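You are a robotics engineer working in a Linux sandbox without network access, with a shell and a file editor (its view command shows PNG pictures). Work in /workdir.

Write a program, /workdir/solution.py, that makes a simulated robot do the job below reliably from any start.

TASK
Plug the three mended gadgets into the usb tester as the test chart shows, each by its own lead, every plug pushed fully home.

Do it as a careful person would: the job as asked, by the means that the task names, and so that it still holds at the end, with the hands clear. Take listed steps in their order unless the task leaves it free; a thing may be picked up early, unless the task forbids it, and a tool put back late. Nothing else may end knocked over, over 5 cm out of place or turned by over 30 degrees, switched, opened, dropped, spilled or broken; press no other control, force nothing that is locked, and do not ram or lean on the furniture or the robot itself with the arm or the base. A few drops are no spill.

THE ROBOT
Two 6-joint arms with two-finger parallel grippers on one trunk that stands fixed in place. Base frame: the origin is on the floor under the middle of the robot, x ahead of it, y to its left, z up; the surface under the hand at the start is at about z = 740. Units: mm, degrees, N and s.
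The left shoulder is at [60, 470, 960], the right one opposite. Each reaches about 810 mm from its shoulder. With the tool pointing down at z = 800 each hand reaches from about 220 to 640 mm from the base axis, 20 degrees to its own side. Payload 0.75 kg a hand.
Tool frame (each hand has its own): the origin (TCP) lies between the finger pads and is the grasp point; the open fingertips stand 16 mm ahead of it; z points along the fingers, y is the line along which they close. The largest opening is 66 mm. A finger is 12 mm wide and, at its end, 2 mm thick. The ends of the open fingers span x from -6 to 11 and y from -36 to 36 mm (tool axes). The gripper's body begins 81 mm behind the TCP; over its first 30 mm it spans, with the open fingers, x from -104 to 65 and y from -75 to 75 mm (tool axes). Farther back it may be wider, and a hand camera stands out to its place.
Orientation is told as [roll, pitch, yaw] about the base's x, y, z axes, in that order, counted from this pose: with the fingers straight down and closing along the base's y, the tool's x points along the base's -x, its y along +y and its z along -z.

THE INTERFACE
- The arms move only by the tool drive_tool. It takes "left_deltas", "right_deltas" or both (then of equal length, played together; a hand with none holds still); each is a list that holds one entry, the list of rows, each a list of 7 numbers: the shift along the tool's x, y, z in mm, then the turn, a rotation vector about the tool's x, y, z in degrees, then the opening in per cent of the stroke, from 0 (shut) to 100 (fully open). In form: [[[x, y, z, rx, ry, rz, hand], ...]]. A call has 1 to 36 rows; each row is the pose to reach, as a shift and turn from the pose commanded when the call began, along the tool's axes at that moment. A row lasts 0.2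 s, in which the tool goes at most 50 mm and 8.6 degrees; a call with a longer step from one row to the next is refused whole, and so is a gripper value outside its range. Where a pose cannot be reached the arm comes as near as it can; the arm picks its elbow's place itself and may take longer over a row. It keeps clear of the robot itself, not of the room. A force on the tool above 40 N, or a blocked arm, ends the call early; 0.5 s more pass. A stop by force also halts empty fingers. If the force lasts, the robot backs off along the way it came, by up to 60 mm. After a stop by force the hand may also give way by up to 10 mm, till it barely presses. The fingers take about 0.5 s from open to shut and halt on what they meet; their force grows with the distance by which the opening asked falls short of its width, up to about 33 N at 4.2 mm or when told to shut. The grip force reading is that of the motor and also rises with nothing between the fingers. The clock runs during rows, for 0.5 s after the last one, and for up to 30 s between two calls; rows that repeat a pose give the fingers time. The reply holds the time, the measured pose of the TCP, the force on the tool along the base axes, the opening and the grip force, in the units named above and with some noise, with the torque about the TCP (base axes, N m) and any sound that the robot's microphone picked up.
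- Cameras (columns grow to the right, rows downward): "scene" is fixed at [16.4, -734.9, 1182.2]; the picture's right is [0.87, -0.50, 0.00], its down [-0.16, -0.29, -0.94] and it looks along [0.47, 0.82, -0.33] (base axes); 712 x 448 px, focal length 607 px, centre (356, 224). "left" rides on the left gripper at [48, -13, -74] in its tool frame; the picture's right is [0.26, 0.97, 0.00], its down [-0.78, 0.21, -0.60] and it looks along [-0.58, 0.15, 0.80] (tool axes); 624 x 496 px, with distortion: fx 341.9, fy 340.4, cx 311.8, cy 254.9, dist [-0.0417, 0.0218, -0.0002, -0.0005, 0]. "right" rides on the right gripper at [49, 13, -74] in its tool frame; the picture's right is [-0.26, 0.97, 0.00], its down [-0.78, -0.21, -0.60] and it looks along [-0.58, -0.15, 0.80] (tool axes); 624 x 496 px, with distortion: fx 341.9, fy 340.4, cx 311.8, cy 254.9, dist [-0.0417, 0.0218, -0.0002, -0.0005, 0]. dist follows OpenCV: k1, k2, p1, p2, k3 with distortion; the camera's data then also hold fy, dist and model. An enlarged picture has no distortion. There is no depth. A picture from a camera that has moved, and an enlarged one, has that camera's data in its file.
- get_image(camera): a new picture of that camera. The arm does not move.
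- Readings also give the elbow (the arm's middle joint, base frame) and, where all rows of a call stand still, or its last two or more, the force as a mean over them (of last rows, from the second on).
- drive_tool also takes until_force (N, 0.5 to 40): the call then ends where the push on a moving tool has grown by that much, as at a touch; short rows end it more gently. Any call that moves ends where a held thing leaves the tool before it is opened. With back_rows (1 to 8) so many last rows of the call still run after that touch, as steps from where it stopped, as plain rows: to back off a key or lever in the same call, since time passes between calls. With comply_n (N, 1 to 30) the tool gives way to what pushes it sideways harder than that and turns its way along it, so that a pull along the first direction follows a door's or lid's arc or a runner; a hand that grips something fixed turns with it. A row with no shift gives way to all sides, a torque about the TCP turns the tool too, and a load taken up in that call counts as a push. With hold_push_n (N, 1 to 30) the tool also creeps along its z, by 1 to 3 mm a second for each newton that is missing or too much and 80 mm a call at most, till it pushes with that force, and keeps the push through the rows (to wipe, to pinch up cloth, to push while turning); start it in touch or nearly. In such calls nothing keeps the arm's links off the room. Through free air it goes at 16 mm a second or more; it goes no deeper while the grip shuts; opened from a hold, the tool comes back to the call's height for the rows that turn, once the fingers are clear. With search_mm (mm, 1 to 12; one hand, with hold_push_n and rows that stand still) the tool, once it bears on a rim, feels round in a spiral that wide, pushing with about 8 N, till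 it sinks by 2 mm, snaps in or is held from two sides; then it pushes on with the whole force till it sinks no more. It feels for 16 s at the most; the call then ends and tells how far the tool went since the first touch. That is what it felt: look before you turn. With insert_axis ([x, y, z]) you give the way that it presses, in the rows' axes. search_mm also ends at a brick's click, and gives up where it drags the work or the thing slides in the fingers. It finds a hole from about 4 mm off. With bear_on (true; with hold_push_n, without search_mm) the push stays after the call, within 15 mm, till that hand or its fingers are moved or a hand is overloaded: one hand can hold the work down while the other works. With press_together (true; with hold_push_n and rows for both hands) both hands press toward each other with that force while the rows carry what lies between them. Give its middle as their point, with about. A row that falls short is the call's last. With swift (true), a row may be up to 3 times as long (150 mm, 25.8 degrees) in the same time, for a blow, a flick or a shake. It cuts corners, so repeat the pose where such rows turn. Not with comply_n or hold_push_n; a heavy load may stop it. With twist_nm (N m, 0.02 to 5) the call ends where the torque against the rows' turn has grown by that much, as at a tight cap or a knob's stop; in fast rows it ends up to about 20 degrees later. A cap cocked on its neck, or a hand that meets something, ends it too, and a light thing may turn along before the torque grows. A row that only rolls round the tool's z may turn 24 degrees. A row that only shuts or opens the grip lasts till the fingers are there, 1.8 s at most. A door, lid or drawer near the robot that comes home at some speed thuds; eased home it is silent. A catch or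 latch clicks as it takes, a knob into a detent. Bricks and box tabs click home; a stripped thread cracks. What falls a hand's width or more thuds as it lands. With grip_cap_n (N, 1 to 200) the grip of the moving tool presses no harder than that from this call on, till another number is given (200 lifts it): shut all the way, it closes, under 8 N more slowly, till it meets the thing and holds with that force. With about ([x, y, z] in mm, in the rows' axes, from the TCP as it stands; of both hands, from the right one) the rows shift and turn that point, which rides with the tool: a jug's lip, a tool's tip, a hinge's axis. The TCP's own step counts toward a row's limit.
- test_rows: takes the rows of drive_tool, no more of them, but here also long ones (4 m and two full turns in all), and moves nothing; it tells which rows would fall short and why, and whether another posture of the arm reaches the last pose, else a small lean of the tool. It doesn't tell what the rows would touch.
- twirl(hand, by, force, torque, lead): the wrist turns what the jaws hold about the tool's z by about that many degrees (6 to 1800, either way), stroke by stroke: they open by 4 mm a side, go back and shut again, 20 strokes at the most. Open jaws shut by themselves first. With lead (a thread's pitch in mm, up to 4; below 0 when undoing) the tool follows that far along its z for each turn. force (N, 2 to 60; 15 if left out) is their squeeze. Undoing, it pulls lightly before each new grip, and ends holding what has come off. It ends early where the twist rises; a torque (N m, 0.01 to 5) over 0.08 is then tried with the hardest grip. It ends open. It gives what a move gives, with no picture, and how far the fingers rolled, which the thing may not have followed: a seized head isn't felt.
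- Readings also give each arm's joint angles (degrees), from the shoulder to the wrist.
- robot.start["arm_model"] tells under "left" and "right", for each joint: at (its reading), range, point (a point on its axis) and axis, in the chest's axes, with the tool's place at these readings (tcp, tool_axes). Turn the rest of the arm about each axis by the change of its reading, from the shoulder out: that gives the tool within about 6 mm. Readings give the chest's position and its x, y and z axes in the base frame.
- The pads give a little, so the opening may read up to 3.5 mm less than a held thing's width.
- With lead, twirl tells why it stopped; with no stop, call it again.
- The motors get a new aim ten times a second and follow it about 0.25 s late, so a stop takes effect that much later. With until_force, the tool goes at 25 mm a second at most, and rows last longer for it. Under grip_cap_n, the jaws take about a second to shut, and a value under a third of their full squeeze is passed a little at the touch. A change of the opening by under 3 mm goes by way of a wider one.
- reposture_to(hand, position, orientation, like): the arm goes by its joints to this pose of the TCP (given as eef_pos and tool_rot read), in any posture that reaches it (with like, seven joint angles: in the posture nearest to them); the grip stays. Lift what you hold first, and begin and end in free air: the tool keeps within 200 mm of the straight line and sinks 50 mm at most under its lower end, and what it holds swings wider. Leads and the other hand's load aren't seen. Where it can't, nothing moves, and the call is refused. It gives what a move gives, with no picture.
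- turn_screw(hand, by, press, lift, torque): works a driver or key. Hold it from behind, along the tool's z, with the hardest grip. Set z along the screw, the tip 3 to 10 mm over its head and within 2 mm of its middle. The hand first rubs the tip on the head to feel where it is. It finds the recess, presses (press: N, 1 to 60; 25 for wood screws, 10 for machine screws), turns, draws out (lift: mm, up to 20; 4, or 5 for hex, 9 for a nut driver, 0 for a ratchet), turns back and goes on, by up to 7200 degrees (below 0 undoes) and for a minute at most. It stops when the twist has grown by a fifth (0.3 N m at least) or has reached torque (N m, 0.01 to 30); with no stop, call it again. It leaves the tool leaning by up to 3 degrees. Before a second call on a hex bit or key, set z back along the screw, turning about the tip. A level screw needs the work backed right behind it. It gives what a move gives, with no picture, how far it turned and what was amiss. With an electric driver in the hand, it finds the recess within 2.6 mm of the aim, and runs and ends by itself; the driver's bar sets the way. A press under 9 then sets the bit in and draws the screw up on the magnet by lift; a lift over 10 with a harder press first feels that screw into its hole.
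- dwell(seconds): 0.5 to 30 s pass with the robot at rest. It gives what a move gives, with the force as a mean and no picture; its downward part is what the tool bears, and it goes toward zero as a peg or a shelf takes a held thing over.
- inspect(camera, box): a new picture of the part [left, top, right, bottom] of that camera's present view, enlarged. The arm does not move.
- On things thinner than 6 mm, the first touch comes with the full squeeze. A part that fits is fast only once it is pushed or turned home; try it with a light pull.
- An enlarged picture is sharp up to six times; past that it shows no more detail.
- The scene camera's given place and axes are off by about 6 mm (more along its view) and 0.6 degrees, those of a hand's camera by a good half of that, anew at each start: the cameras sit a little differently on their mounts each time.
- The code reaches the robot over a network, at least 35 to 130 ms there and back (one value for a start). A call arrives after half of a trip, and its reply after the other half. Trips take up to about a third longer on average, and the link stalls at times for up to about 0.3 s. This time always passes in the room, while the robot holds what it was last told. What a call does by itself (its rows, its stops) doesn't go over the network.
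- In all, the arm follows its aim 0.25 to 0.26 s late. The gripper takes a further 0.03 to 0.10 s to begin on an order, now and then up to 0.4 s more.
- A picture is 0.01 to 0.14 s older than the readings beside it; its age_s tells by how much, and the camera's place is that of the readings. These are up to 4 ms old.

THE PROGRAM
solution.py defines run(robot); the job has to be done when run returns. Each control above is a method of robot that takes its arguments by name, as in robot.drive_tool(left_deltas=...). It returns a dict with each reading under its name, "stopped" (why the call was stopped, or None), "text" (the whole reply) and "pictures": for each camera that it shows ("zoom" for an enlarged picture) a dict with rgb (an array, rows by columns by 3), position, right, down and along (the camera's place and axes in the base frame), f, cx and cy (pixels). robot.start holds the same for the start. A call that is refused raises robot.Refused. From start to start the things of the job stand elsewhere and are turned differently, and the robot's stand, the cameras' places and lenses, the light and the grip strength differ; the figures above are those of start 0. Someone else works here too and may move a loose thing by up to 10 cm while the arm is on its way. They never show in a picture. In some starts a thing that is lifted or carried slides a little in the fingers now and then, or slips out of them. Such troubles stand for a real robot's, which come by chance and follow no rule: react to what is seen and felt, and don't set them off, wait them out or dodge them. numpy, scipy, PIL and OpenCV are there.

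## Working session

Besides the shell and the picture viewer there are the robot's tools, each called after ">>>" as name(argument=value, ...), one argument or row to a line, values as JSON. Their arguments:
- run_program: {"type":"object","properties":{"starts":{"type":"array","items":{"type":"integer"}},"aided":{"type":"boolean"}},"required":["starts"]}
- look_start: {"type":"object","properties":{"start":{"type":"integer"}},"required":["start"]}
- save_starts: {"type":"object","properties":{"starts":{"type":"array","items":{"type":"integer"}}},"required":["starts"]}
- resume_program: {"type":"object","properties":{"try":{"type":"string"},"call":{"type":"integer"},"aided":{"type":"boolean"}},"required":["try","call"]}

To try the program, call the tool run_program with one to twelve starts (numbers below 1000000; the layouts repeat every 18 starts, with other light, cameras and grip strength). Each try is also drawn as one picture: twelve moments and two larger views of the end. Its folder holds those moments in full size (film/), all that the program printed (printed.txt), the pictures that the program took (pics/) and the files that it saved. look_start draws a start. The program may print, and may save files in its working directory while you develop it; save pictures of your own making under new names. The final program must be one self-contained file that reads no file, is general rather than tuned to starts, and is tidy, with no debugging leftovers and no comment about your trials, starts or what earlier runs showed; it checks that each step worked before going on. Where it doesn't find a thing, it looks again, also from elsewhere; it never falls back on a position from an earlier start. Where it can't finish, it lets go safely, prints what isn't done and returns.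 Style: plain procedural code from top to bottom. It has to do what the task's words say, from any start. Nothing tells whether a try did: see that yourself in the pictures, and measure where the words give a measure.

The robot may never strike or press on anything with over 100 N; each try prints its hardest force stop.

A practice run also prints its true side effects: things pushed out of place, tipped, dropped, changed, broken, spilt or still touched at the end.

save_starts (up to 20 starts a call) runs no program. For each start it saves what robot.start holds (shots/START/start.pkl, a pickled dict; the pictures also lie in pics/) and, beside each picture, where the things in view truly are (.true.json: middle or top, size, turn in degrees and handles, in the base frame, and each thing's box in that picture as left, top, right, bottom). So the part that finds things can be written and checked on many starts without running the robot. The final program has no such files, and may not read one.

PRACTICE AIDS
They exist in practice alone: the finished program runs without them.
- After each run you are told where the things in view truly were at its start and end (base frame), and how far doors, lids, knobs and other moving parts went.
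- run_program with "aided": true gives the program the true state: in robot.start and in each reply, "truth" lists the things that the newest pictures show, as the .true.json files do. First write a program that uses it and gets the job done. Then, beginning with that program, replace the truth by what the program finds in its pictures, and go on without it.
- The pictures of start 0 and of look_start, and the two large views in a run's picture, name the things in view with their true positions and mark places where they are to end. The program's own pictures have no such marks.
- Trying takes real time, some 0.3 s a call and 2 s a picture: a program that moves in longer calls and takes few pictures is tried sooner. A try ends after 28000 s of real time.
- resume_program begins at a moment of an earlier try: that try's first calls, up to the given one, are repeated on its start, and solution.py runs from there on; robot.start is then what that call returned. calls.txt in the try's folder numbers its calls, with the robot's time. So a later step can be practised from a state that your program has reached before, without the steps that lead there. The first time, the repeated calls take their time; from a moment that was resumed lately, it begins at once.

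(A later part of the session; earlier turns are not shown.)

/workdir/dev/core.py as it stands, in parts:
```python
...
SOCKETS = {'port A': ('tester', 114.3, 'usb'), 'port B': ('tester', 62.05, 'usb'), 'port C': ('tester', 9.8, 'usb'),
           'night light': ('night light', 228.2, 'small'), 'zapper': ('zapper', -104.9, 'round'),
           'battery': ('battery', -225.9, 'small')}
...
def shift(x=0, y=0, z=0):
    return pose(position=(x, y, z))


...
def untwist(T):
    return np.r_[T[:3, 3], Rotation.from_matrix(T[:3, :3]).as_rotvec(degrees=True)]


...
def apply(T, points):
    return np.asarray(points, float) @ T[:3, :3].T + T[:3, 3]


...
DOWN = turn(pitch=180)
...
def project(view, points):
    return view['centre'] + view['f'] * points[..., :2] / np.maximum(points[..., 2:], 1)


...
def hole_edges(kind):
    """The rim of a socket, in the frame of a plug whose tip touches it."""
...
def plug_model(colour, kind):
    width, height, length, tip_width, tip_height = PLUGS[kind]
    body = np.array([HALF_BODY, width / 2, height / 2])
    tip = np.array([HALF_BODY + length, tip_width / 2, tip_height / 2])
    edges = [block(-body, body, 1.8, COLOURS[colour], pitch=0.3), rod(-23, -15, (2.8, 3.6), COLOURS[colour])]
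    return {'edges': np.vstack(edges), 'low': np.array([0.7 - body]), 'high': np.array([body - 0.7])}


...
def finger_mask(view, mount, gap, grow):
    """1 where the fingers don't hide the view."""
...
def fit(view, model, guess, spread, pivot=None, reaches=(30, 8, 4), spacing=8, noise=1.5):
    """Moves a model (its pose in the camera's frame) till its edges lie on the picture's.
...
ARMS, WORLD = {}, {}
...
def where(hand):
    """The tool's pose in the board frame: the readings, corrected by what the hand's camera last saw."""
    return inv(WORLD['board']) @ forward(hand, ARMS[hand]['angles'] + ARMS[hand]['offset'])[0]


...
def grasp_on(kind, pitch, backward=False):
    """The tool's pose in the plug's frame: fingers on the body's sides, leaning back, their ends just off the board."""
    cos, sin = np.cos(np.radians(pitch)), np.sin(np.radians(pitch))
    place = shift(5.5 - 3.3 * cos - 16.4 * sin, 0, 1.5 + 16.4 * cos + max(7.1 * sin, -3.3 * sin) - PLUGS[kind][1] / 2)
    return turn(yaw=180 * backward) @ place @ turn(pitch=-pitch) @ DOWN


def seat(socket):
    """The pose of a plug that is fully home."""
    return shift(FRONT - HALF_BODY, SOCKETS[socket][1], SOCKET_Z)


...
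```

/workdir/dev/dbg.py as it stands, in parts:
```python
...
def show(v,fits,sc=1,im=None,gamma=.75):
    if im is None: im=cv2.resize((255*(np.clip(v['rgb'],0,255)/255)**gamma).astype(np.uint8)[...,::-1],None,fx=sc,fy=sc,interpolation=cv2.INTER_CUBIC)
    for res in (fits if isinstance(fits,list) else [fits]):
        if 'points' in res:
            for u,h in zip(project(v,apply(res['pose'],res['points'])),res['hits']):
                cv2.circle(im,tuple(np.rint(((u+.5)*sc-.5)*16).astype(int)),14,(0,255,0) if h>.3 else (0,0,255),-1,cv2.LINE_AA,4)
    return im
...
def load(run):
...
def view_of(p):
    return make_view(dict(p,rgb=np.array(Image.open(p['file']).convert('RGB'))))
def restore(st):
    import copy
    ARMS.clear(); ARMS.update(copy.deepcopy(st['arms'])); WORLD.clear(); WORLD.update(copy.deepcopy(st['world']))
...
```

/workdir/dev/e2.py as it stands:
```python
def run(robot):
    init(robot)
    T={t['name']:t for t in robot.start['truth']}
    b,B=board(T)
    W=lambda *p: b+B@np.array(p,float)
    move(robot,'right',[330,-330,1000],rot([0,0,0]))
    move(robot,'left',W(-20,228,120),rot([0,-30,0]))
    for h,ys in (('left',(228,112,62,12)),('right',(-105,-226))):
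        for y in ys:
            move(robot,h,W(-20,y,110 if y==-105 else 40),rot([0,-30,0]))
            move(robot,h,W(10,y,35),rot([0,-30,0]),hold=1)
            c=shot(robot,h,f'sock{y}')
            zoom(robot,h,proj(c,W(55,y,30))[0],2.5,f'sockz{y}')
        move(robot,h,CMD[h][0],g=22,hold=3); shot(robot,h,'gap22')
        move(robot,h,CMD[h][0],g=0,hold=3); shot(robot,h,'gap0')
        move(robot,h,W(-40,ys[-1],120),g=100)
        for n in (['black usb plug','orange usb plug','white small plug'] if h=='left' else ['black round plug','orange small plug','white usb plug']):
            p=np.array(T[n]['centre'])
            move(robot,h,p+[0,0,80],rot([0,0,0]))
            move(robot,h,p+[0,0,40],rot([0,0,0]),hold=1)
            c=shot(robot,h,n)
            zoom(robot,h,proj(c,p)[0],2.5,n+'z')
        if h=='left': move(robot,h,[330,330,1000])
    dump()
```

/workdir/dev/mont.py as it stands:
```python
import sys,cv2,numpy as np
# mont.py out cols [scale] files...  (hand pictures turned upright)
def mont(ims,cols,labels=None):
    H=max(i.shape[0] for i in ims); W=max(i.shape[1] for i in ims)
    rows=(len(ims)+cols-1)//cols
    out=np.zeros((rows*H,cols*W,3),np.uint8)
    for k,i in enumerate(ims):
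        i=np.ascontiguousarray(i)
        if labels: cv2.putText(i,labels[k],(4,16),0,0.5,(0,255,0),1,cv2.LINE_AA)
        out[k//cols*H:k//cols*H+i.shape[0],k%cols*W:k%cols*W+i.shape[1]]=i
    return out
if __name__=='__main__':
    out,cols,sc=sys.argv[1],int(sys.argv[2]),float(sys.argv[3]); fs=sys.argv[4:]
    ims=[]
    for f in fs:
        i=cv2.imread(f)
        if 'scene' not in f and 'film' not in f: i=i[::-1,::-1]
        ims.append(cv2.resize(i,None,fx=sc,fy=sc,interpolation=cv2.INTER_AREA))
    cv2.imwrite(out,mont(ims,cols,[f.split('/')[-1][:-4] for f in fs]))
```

View /workdir/v/a.png

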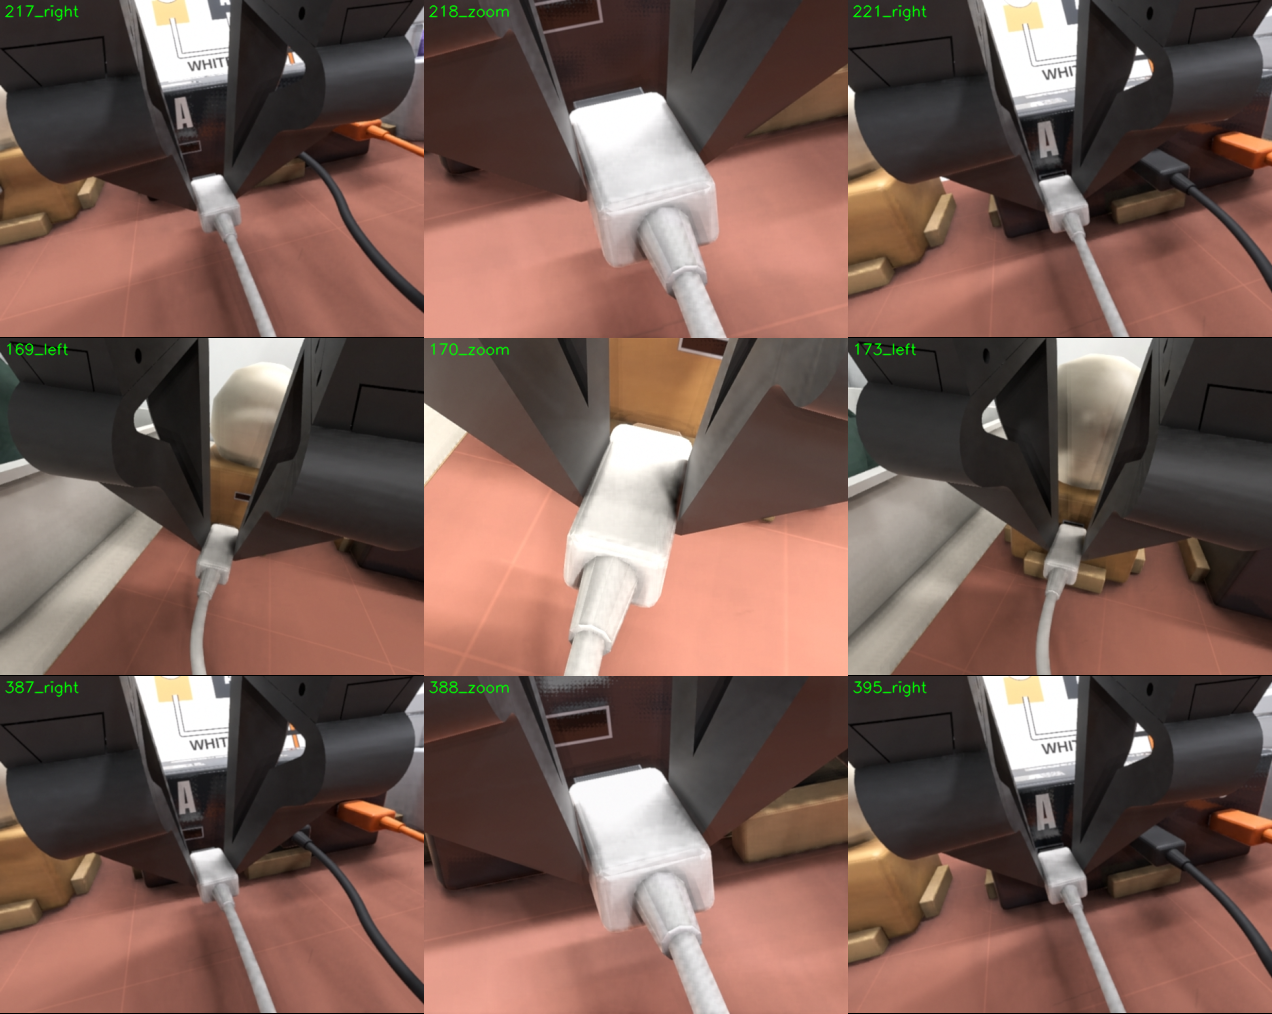

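```bash
cd /workdir && P=runs/008_start4/pics; python3 dev/mont.py v/a.png 3 0.68 $P/177_left.png $P/187_left.png $P/193_left.png $P/217_right.png $P/343_right.png $P/353_right.png $P/369_right.png $P/380_right.png $P/387_right.png; python3 - <<'E'
import sys; sys.path.insert(0,'dev')
from dbg import *
st,log=load('008_start4')
last=None
for i,(n,kw,r,s) in enumerate(log):
    for t in r.get('truth',[]) :
        if t['name'] in('wooden night light',):
            k=(t['centre'],t['yaw'],t.get('tilt'))
            if k!=last: print(i,n,k); last=k
E
```

```text
1 drive_tool ([518.0, 71.0, 806.0], -91.0, 0)
63 drive_tool ([519.0, 71.0, 806.0], -91.0, 0)
150 drive_tool ([520.0, 71.0, 806.0], -91.0, 0)
207 drive_tool ([521.0, 71.0, 806.0], -91.0, 0)
246 drive_tool ([522.0, 71.0, 806.0], -91.0, 0)
293 drive_tool ([523.0, 71.0, 806.0], -91.0, 0)
316 drive_tool ([523.0, 71.0, 806.0], -92.0, 0)
```

View /workdir/v/a.png

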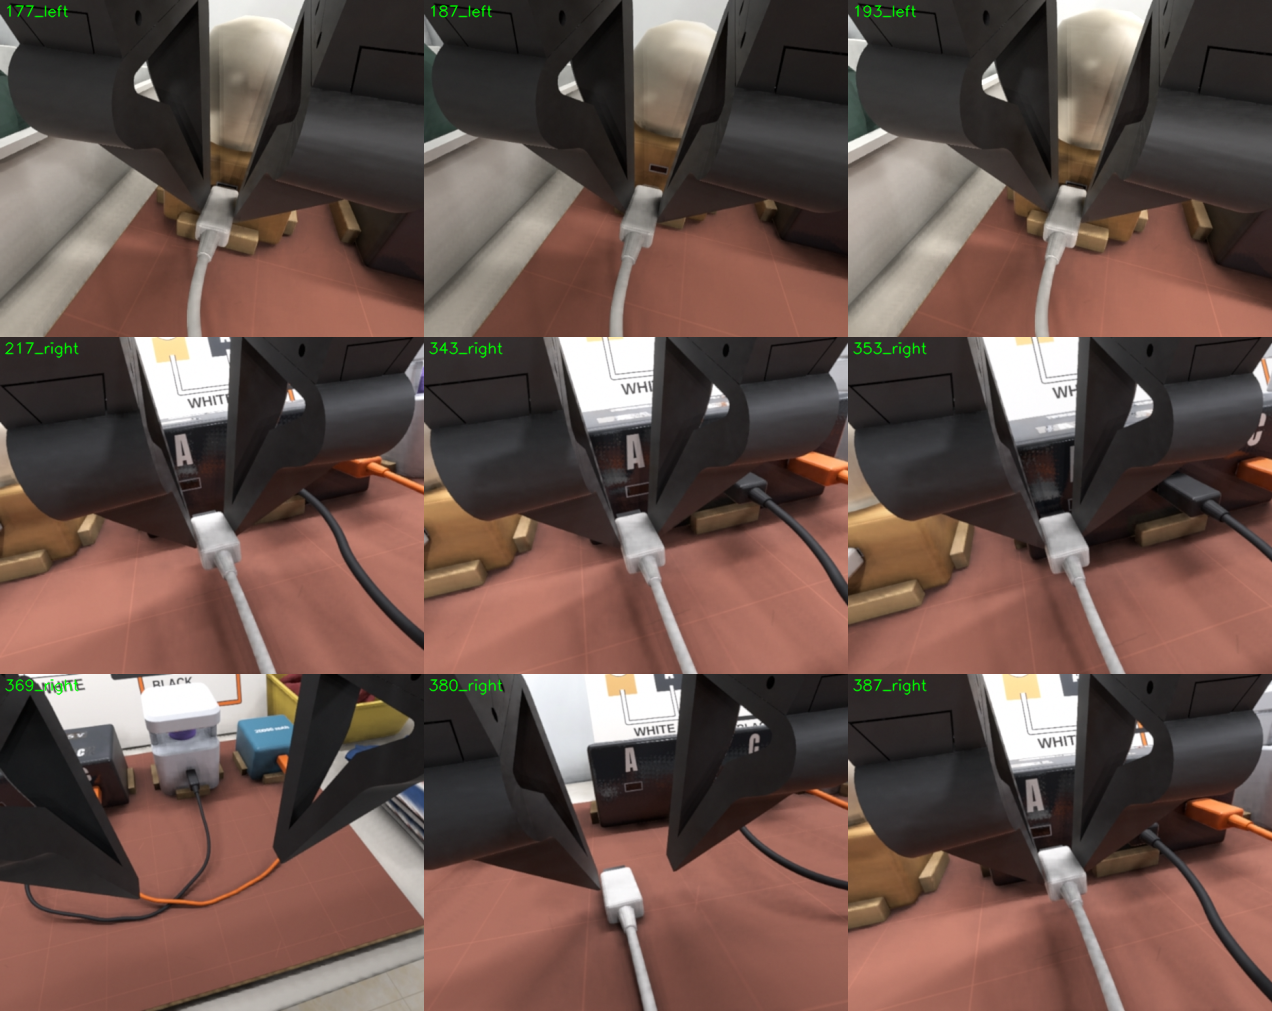

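```bash
cd /workdir && python3 - <<'E'
import sys; sys.path.insert(0,'dev')
from dbg import *
for run in ('008_start4','008_start1'):
  st,log=load(run)
  print(run)
  for name in ('white small plug','orange small plug','white usb plug'):
    last=None; o=[]
    for i,(n,kw,r,s) in enumerate(log):
      for t in r.get('truth',[]) :
        if t['name']==name and t['centre'][2]>775:
            k=(t['centre'],t['yaw'],t.get('tilt'))
            if k!=last: o.append(f"{i}:{[int(x) for x in k[0]]} {k[1]:.0f} {k[2]}"); last=k
    print(name,*o[-22:],sep=' | ')
print([t for t in log[-2][2].get('truth',log[-3][2].get('truth')) if 'plug' in t['name']][:1])
print(log[-2][2]['text'])
E
```

```text
008_start4
white small plug | 165:[468, 71, 787] -91 86 | 167:[468, 71, 787] -91 87 | 178:[468, 71, 787] -90 87 | 179:[468, 71, 787] -92 88 | 180:[468, 72, 786] -93 89 | 185:[468, 72, 786] -94 90 | 189:[469, 72, 786] -94 90 | 190:[469, 72, 786] -94 91 | 197:[469, 73, 786] -94 91 | 198:[469, 73, 786] -95 91 | 205:[469, 73, 785] -95 91 | 207:[469, 73, 785] -96 91 | 219:[469, 73, 785] -97 91 | 222:[470, 73, 785] -97 91 | 223:[470, 74, 785] -97 91 | 226:[470, 74, 785] -97 92 | 229:[470, 74, 785] -98 91 | 249:[470, 74, 786] -98 91 | 271:[471, 74, 786] -98 91 | 293:[471, 75, 786] -98 91 | 300:[471, 75, 786] -99 91 | 314:[472, 75, 786] -99 91
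orange small plug | 76:[406, -379, 784] -91 89 | 77:[430, -377, 784] -92 89 | 79:[431, -377, 784] -92 89 | 80:[453, -380, 787] -92 87 | 82:[453, -381, 787] -91 87 | 84:[454, -381, 787] -91 87 | 85:[455, -381, 787] -91 87 | 86:[456, -381, 787] -91 87 | 87:[457, -381, 787] -91 87 | 88:[460, -381, 786] -91 88 | 90:[460, -381, 786] -91 89 | 104:[460, -381, 786] -91 90 | 107:[460, -381, 786] -92 90 | 114:[460, -381, 786] -92 91 | 136:[460, -381, 786] -91 91 | 200:[460, -381, 785] -91 91 | 209:[461, -381, 785] -91 91 | 288:[462, -381, 785] -91 91 | 302:[462, -381, 785] -92 91
white usb plug | 304:[463, -24, 782] -91 92 | 306:[463, -23, 782] -91 92 | 307:[463, -21, 781] -91 92 | 308:[463, -20, 780] -91 92 | 309:[463, -19, 779] -91 92 | 310:[463, -17, 779] -91 91 | 311:[463, -16, 778] -91 91 | 312:[463, -15, 777] -91 91 | 313:[463, -14, 777] -91 91 | 314:[464, -12, 776] -90 91 | 336:[425, -45, 781] -91 90 | 337:[447, -44, 781] -91 90 | 339:[447, -43, 781] -91 90 | 340:[463, -39, 786] -91 90 | 342:[464, -41, 785] -91 93 | 344:[463, -41, 785] -91 92 | 346:[464, -40, 785] -91 92 | 347:[465, -40, 785] -91 92 | 349:[467, -40, 785] -91 92 | 351:[469, -40, 785] -92 92 | 352:[472, -40, 785] -92 92 | 355:[472, -40, 787] -92 88
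008_start1
white small plug | 119:[442, 238, 788] -90 90 | 120:[466, 239, 786] -90 90 | 122:[467, 239, 786] -90 90 | 123:[489, 230, 786] -90 90 | 125:[490, 229, 786] -91 90 | 126:[491, 229, 786] -91 90 | 127:[491, 229, 786] -91 89 | 128:[494, 229, 786] -91 89 | 130:[494, 229, 786] -91 90 | 140:[494, 229, 786] -90 90 | 143:[494, 229, 786] -91 90 | 152:[495, 229, 786] -91 90
orange small plug | 71:[435, -225, 785] -91 91 | 72:[459, -223, 785] -91 91 | 75:[483, -223, 786] -91 90 | 77:[484, -223, 786] -91 90 | 78:[485, -223, 786] -91 90 | 79:[486, -223, 786] -91 90 | 80:[489, -223, 786] -91 90 | 106:[490, -223, 786] -91 90 | 120:[490, -224, 786] -91 90
white usb plug | 143:[440, 120, 787] -89 90 | 144:[463, 119, 785] -89 90 | 147:[486, 116, 785] -91 91 | 149:[487, 115, 785] -91 91 | 150:[488, 115, 785] -91 91 | 151:[489, 115, 785] -91 91 | 153:[492, 115, 786] -91 91 | 154:[494, 115, 786] -91 91 | 155:[494, 114, 786] -90 91 | 156:[494, 114, 786] -90 90
[{'name': 'white small plug', 'centre': [495.0, 229.0, 786.0], 'size': [13.0, 10.0, 44.0], 'yaw': -91.0, 'tilt': 90, 'foot_top_z': [781.0, 791.0]}]
t: 295.5
left_eef_pos: [491.7, 125.7, 847.7]
left_tool_rot: [4.2, -27.0, -1.6]
left_contact_force: [3.9, -3.4, -2.6]
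left_wrist_torque: [-0.01, -0.03, 0.0]
left_finger_gap: 27.9
left_finger_force: 0.2
left_joint angles: [46.3, 36.9, 0.0, 80.7, -29.2, 49.4, 62.4]
left_elbow: [216.9, 306.0, 1166.4]
right_eef_pos: [295.8, -383.9, 998.8]
right_tool_rot: [0.7, -0.2, -1.2]
right_contact_force: [0.0, 1.0, -0.6]
right_wrist_torque: [0.0, 0.01, -0.02]
right_finger_gap: 65.8
right_finger_force: 0.0
right_joint angles: [19.6, -19.4, 0.0, 121.7, 0.6, 77.3, 20.6]
right_elbow: [20.4, -486.0, 1261.8]
left joints allow a turn about the tool's z of: [230.0, -110.0]
chest position: [-0.1, -0.1, 959.7]
chest axes: [[1.0, 0.0, 0.0], [0.0, 1.0, 0.0], [0.0, 0.0, 1.0]]
```

```bash
cd /workdir && cat > dev/v1.py <<'E'
from dbg import *
import re
def standoffs(run):
    st,log=load(run); out=[]
    for l in open(f'runs/{run}/log.txt'):
        m=re.match(r'\[(\d+)\]   standoff (.*) slip',l)
        if m: out.append((int(m[1]),m[2]))
    return st,log,out
if __name__=='__main__':
  ims=[]
  for run in sys.argv[1:]:
    st,log,so=standoffs(run)
    for n,socket in so[:7]:
        name,kw,r,s=log[n-1]; restore(log[n][3]); hand=kw['camera']
        v=view_of(r['pictures'][hand]); v['free']=finger_mask(v,ARMS[hand]['mount'],ARMS[hand]['gap'],6)
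        X=inv(where(hand)@ARMS[hand]['mount'])
        im=(v['rgb']*(0.6+0.4*v['free'][...,None])).clip(0,255).astype(np.uint8)[...,::-1]
        im=cv2.resize(im,None,fx=2,fy=2,interpolation=cv2.INTER_CUBIC)
        e=hole_edges(SOCKETS[socket][2]); 
        for u in project(v,apply(X@seat(socket)@shift(14),e[::3,:3])): cv2.circle(im,tuple(np.rint(u*2+.5).astype(int)),1,(0,255,0),-1)
        u=np.rint(2*project(v,apply(X@seat(socket),[14,0,0]))).astype(int)
        ims.append(im[max(0,u[1]-220):u[1]+100,u[0]-150:u[0]+150][::-1,::-1])
  cv2.imwrite('v/a.png',mont(ims,5))
E
python3 dev/v1.py 008_start1 008_start4
```

```text
(no output)
```

View /workdir/v/a.png

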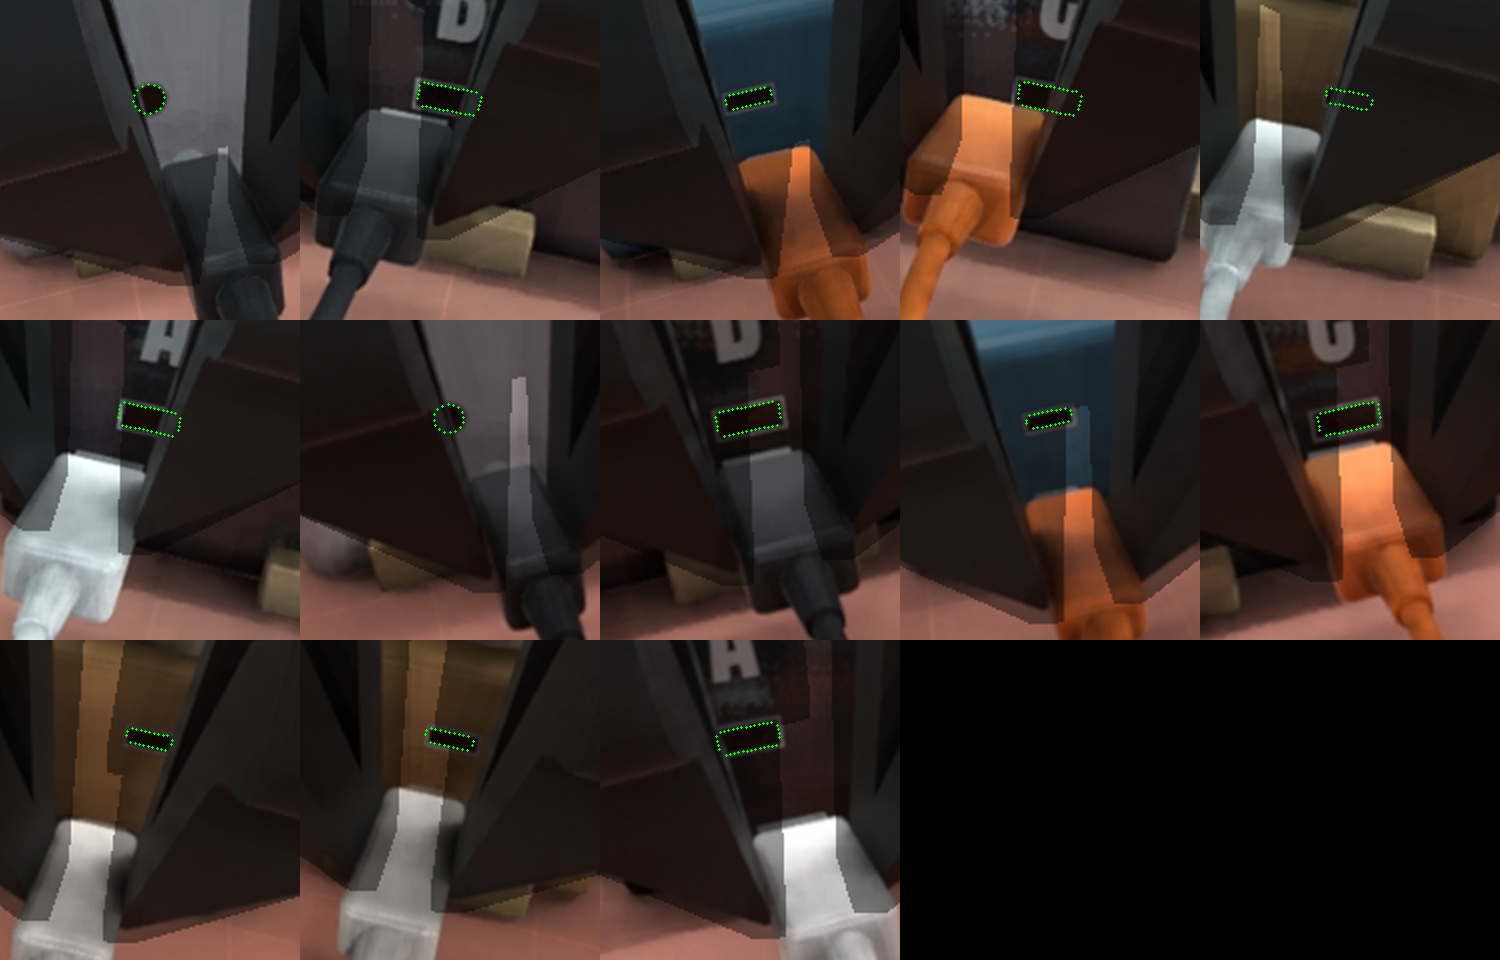

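```bash
cd /workdir && cat > dev/v2.py <<'E'
from dbg import *
import re
NAME={'zapper':'black round','port B':'black usb','battery':'orange small','port C':'orange usb','night light':'white small','port A':'white usb'}
for run in sys.argv[1:]:
    st,log=load(run); sock=None
    lines=open(f'runs/{run}/log.txt').read().split('\n')
    k=0
    for l in lines:
        m=re.match(r'\[(\d+)\] DIRECT \w+ (.*) (left|right) (\S+)',l)
        if m: sock,hand,p=m[2],m[3],m[4]; print(run,sock,hand,p); k=0
        m=re.match(r'\[(\d+)\]   (gripped|standoff|poke)',l)
        if m:
            k+=1
            if k>7: continue
            n=int(m[1]); restore(log[n][3]); T=where(hand)
            for j in range(n,0,-1):
                t=[t for t in log[j-1][2].get('truth',[]) if t['name']==NAME[sock]+' plug']
                if t: break
            t=t[0]; b=Rotation.from_matrix((T@DOWN)[:3,:3]).as_euler('xyz',degrees=True)
            print('  ',n,m[2],'tool pitch %.1f'%b[1],'true pitch',t['tilt']-90,t['foot_top_z'],'rel %.1f'%(t['tilt']-90-b[1]), l[l.find('slip'):][:48] if 'slip' in l else '')
E
python3 dev/v2.py 008_start1 008_start4 | cut -c1-150
```

```text
008_start1 zapper right -30.0
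   14 gripped tool pitch -30.3 true pitch 0 [752.0, 764.0] rel 30.3 
   18 standoff tool pitch -30.0 true pitch 0 [778.0, 790.0] rel 30.0 slip [ 0.36 -0.12 -0.08 -0.04 -0.35  0.06] 0.594
   21 poke tool pitch -30.1 true pitch 0 [780.0, 792.0] rel 30.1 
   23 poke tool pitch -30.3 true pitch 0 [780.0, 792.0] rel 30.3 
008_start1 port B left -30.0
   41 gripped tool pitch -30.0 true pitch 0 [752.0, 763.0] rel 30.0 
   45 standoff tool pitch -30.8 true pitch 1 [781.0, 793.0] rel 31.8 slip [ 0.89  0.01 -0.56 -0.02  1.04 -0.08] 0.511
   48 poke tool pitch -29.8 true pitch 0 [780.0, 792.0] rel 29.8 
   50 poke tool pitch -30.0 true pitch 0 [780.0, 792.0] rel 30.0 
   52 poke tool pitch -29.9 true pitch 0 [780.0, 792.0] rel 29.9 
008_start1 battery right -30.0
   70 gripped tool pitch -30.4 true pitch 1 [752.0, 763.0] rel 31.4 
   74 standoff tool pitch -30.0 true pitch 1 [780.0, 790.0] rel 31.0 slip [ 0.52 -0.02 -0.5  -0.05 -0.57 -0.01] 0.638
   77 poke tool pitch -30.1 true pitch 0 [780.0, 791.0] rel 30.1 
008_start1 port C left -35.0
   93 gripped tool pitch -34.7 true pitch 0 [753.0, 764.0] rel 34.7 
   97 standoff tool pitch -35.6 true pitch 1 [781.0, 794.0] rel 36.6 slip [-0.33 -0.11  0.57  0.02 -0.46  0.06] 0.676
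   100 poke tool pitch -34.8 true pitch 0 [780.0, 791.0] rel 34.8 
008_start1 night light left -30.0
   118 gripped tool pitch -29.8 true pitch 0 [752.0, 762.0] rel 29.8 
   122 standoff tool pitch -30.2 true pitch 0 [781.0, 791.0] rel 30.2 slip [ 0.4  -0.03  0.01 -0.   -0.04  0.05] 0.548
   125 poke tool pitch -29.8 true pitch 0 [781.0, 791.0] rel 29.8 
008_start1 port A left -30.0
   142 gripped tool pitch -29.6 true pitch 0 [752.0, 763.0] rel 29.6 
   146 standoff tool pitch -29.9 true pitch 0 [780.0, 791.0] rel 29.9 slip [-1.96  0.01 -0.13 -0.06  0.04 -0.12] 0.695
   149 poke tool pitch -29.9 true pitch 1 [779.0, 791.0] rel 30.9 
008_start4 zapper right -30.0
008_start4 zapper right -30.0
   24 gripped tool pitch -30.6 true pitch 1 [752.0, 765.0] rel 31.6 
   28 standoff tool pitch -29.6 true pitch 3 [775.0, 790.0] rel 32.6 slip [ 1.87  0.01 -0.96 -0.01 -3.71  0.05] 0.507
   31 poke tool pitch -26.8 true pitch 0 [780.0, 792.0] rel 26.8 
008_start4 port B right -30.0
   50 gripped tool pitch -28.9 true pitch 0 [752.0, 763.0] rel 28.9 
   54 standoff tool pitch -30.1 true pitch 1 [777.0, 789.0] rel 31.1 slip [-0.04 -0.04 -0.4   0.03  1.    0.12] 0.444
   57 poke tool pitch -29.0 true pitch 0 [780.0, 792.0] rel 29.0 
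008_start4 battery right -20.0
   75 gripped tool pitch -20.5 true pitch 0 [752.0, 762.0] rel 20.5 
   79 standoff tool pitch -19.9 true pitch -1 [778.0, 789.0] rel 18.9 slip [ 1.69 -0.23 -1.2  -0.05 -2.29  0.17] 0.637
   82 poke tool pitch -18.1 true pitch -3 [781.0, 793.0] rel 15.1 
   84 poke tool pitch -18.1 true pitch -3 [781.0, 793.0] rel 15.1 
008_start4 port C right -30.0
   102 gripped tool pitch -29.4 true pitch 1 [752.0, 764.0] rel 30.4 
   106 standoff tool pitch -30.5 true pitch 1 [779.0, 792.0] rel 31.5 slip [-0.17  0.03  0.56  0.04 -2.5   0.06] 0.434
   109 poke tool pitch -29.5 true pitch 1 [780.0, 791.0] rel 30.5 
008_start4 night light left -30.0
   135 gripped tool pitch -29.9 true pitch 1 [752.0, 763.0] rel 30.9 
   139 standoff tool pitch -28.0 true pitch 2 [775.0, 787.0] rel 30.0 slip [ 1.47  0.11 -1.39 -0.02 -6.29 -0.07] 0.683
   142 poke tool pitch -23.5 true pitch -3 [781.0, 793.0] rel 20.5 
   144 poke tool pitch -23.2 true pitch -3 [781.0, 793.0] rel 20.2 
   146 poke tool pitch -23.4 true pitch -3 [781.0, 793.0] rel 20.4 
   155 standoff tool pitch -23.3 true pitch 0 [782.0, 793.0] rel 23.3 slip [-0.3  -0.02 -0.12 -0.07 -3.   -0.02] 0.741
   158 poke tool pitch -20.0 true pitch -3 [781.0, 793.0] rel 17.0 
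008_start4 port A right -30.0
   178 gripped tool pitch -30.8 true pitch 0 [752.0, 763.0] rel 30.8 
   182 standoff tool pitch -30.0 true pitch 2 [771.0, 783.0] rel 32.0 slip [-1.01 -0.05 -0.16  0.02 -2.42  0.01] 0.491
   185 poke tool pitch -30.9 true pitch 1 [780.0, 791.0] rel 31.9 
   187 poke tool pitch -30.8 true pitch 1 [780.0, 791.0] rel 31.8 
   189 poke tool pitch -30.6 true pitch 1 [779.0, 791.0] rel 31.6 
   202 standoff tool pitch -30.5 true pitch 1 [773.0, 785.0] rel 31.5 slip [-1.23 -0.07  0.56  0.02 -3.84  0.11] 0.491
   205 poke tool pitch -26.7 true pitch -3 [779.0, 792.0] rel 23.7 
008_start4 port A right -30.0
   335 gripped tool pitch -30.2 true pitch 0 [752.0, 763.0] rel 30.2 
   339 standoff tool pitch -30.0 true pitch 0 [775.0, 787.0] rel 30.0 slip [-0.05 -0.06  0.58  0.02 -1.83  0.03] 0.469
   342 poke tool pitch -30.0 true pitch 0 [780.0, 791.0] rel 30.0 
   344 poke tool pitch -30.1 true pitch 3 [778.0, 791.0] rel 33.1 
   346 poke tool pitch -30.3 true pitch 2 [778.0, 791.0] rel 32.3 
```

```bash
cd /workdir && cat runs/008_start4/pics/217_right.json; echo; cat runs/008_start4/pics/218_zoom.json; echo; ls runs/008_start1/pics/*zoom.png | wc -l;  python3 dev/mont.py v/a.png 4 0.6 $(ls runs/008_start1/pics/*zoom.png)
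```

```text
{"position": [352.5, -22.8, 836.7], "right": [0.334, 0.9207, 0.2018], "down": [0.3741, -0.326, 0.8682], "along": [0.8651, -0.2145, -0.4533], "f": 341.9, "cx": 311.8, "cy": 254.9, "fy": 340.4, "dist": [-0.0417, 0.0218, -0.0002, -0.0005, 0], "model": "radial", "age_s": 0.023}
{"position": [353.1, -22.6, 836.9], "right": [0.334, 0.9204, 0.2036], "down": [0.3732, -0.3274, 0.868], "along": [0.8655, -0.214, -0.4529], "f": 1016.1, "cx": 317.2, "cy": 409.3, "age_s": 0.042}
12
```

View /workdir/v/a.png

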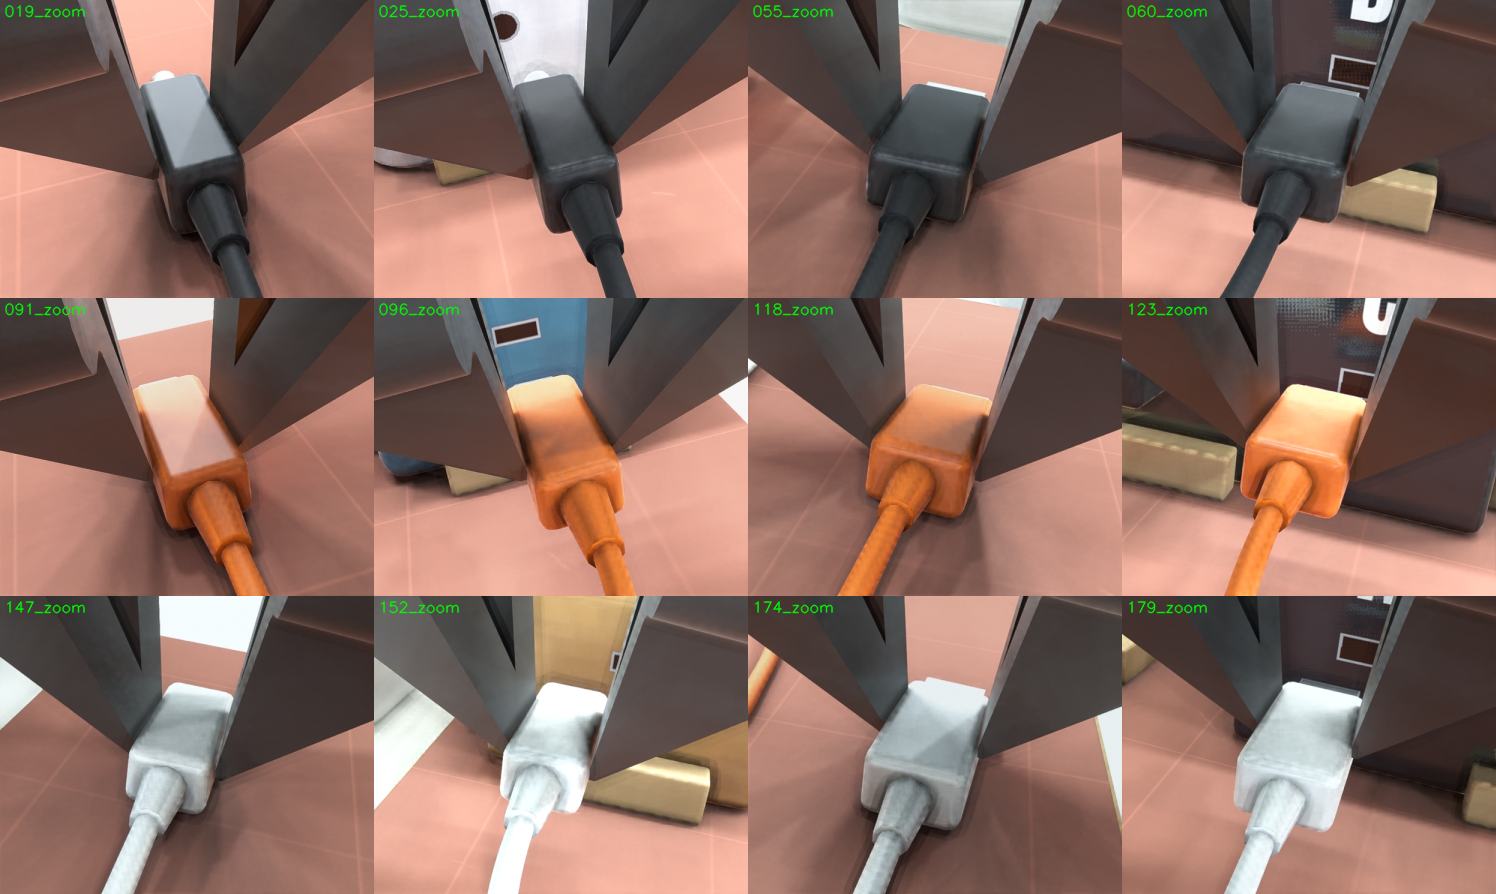

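```bash
cd /workdir && cat > dev/v3.py <<'E'
from dbg import *
import re
NAME={'zapper':'black round','port B':'black usb','battery':'orange small','port C':'orange usb','night light':'white small','port A':'white usb'}
def cases(run):
    st,log=load(run); k=0
    for l in open(f'runs/{run}/log.txt'):
        m=re.match(r'\[(\d+)\] DIRECT \w+ (.*) (left|right) (\S+)',l)
        if m: sock,hand,p=m[2],m[3],-float(m[4]); k=0
        m=re.match(r'\[(\d+)\]   (gripped|standoff)',l)
        if m:
            n=int(m[1]); k+=1
            if k>3: continue
            for j in range(n,0,-1):
                t=[t for t in log[j-1][2].get('truth',[]) if t['name']==NAME[sock]+' plug']
                if t: break
            restore(log[n][3]); b=Rotation.from_matrix((where(hand)@DOWN)[:3,:3]).as_euler('xyz',degrees=True)
            yield run,n,m[2],sock,hand,p,(90-t[0]['tilt'])-b[1]-p,log[n][2]['pictures']['zoom'],log[n-1][2]['pictures'][hand]
if __name__=='__main__':
  ims=[]
  for run in sys.argv[1:]:
    for run,n,what,sock,hand,p,rel,pz,pm in cases(run):
        colour,kind=NAME[sock].split(); v=view_of(pz); cam=inv(ARMS[hand]['mount']); G=grasp_on(kind,p)
        t=time.time()
        f=max((fit(v,plug_model(colour,kind),cam@inv(G),[3,.5,2.5,.5,4,.5],reaches=(50,16,5),spacing=5) for _ in range(2)),key=lambda f:f['count'])
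        print(n,what,sock,brief:=np.r_[untwist(G@inv(cam)@f['pose'])].round(1),'true %.1f'%rel,round(f['share'],2),f['doubt'][[0,2,4]],round(time.time()-t,1))
        ims.append(show(v,f)[60:440,130:490][::-1,::-1])
  cv2.imwrite('v/a.png',mont(ims[:20],5))
E
python3 dev/v3.py 008_start4 008_start1
```

```text
24 gripped zapper [ 0.6 -1.  -1.7  0.1 -2.8  0.7] true -0.4 0.28 [0.37 0.25 0.5 ] 0.2
28 standoff zapper [ 1.  -0.5 -1.6 -0.2 -3.3  0.1] true -3.4 0.32 [0.38 0.25 0.5 ] 0.2
50 gripped port B [ 1.2 -0.5  0.1 -0.1  0.3 -0.5] true -1.1 0.3 [0.32 0.21 0.36] 0.2
54 standoff port B [ 3.4 -1.2 -0.6 -0.2 -5.9 -0.3] true -0.9 0.27 [0.34 0.24 0.56] 0.2
75 gripped battery [ 2.2 -0.8 -2.  -0.  -0.5 -0.4] true 0.5 0.39 [0.28 0.29 0.5 ] 0.2
79 standoff battery [ 3.4 -0.9 -3.  -0.1 -2.5 -0.1] true 0.9 0.41 [0.29 0.31 0.58] 0.2
102 gripped port C [ 2.1 -0.4  0.  -0.2  2.7  0. ] true -1.6 0.35 [0.29 0.2  0.81] 0.2
106 standoff port C [ 3.6 -1.1 -0.8 -0.  -2.4  0. ] true -0.5 0.43 [0.3  0.21 0.39] 0.2
135 gripped night light [-2.7  0.2 -0.2 -0.3 -1.3  0. ] true -1.1 0.38 [0.28 0.19 0.39] 0.2
139 standoff night light [-2.5  0.2 -0.9 -0.1 -5.  -0.3] true -4.0 0.37 [0.28 0.2  0.52] 0.2
155 standoff night light [-1.   0.2 -1.   0.1 -2.3  0.3] true -6.7 0.4 [0.34 0.23 0.49] 0.2
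178 gripped port A [-3.8 -0.3  0.1  0.1 -2.4  1. ] true 0.8 0.39 [0.27 0.17 0.36] 0.2
182 standoff port A [-3.6 -0.5 -0.7  0.1 -1.9  0.3] true -2.0 0.37 [0.28 0.17 0.38] 0.2
202 standoff port A [-3.9 -0.3  0.   0.1 -4.2  1.5] true -0.5 0.44 [0.25 0.15 0.38] 0.2
335 gripped port A [ 2.7 -1.6 -1.8  0.  -5.4  0.4] true 0.2 0.42 [0.29 0.21 0.44] 0.2
339 standoff port A [-2.2 -0.1  1.1  0.2 -2.8  1. ] true -0.0 0.42 [0.32 0.2  0.44] 0.2
14 gripped zapper [ 0.5  0.2 -1.1 -0.4 -0.3 -0.4] true 0.3 0.29 [0.31 0.25 0.71] 0.2
18 standoff zapper [ 1.  -0.1 -2.8  0.4 -0.2 -0.3] true -0.0 0.44 [0.27 0.23 0.44] 0.2
41 gripped port B [ 2.1  0.7 -1.1 -0.2 -0.6  0.2] true -0.0 0.36 [0.29 0.19 0.34] 0.2
45 standoff port B [ 2.3  0.6  0.   0.1 -4.4  0.1] true -0.2 0.39 [0.28 0.19 0.4 ] 0.2
70 gripped battery [ 3.1 -1.2 -3.6 -0.3  3.4 -0.8] true -0.6 0.53 [0.26 0.22 0.89] 0.2
74 standoff battery [ 1.2 -0.3 -1.4  0.  -2.7  0.5] true -1.0 0.35 [0.28 0.23 0.45] 0.2
93 gripped port C [ 0.3  0.8 -0.3  0.3 -0.7 -0.7] true -0.3 0.42 [0.29 0.15 0.3 ] 0.2
97 standoff port C [ 0.6  1.  -0.7  0.4  1.7  0.8] true -0.4 0.49 [0.32 0.15 0.73] 0.2
118 gripped night light [-0.2  0.5  0.9 -0.2 -0.8  0. ] true -0.2 0.43 [0.36 0.22 0.43] 0.2
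122 standoff night light [-0.6  0.3  1.2 -0.1 -0.8  0.1] true 0.2 0.37 [0.38 0.23 0.46] 0.2
142 gripped port A [-0.6  0.3 -3.7  0.   1.6 -0.4] true -0.4 0.33 [0.32 0.2  0.4 ] 0.2
146 standoff port A [-3.4  0.3 -3.8  0.2  1.  -0.4] true -0.1 0.52 [0.22 0.15 0.29] 0.2
```

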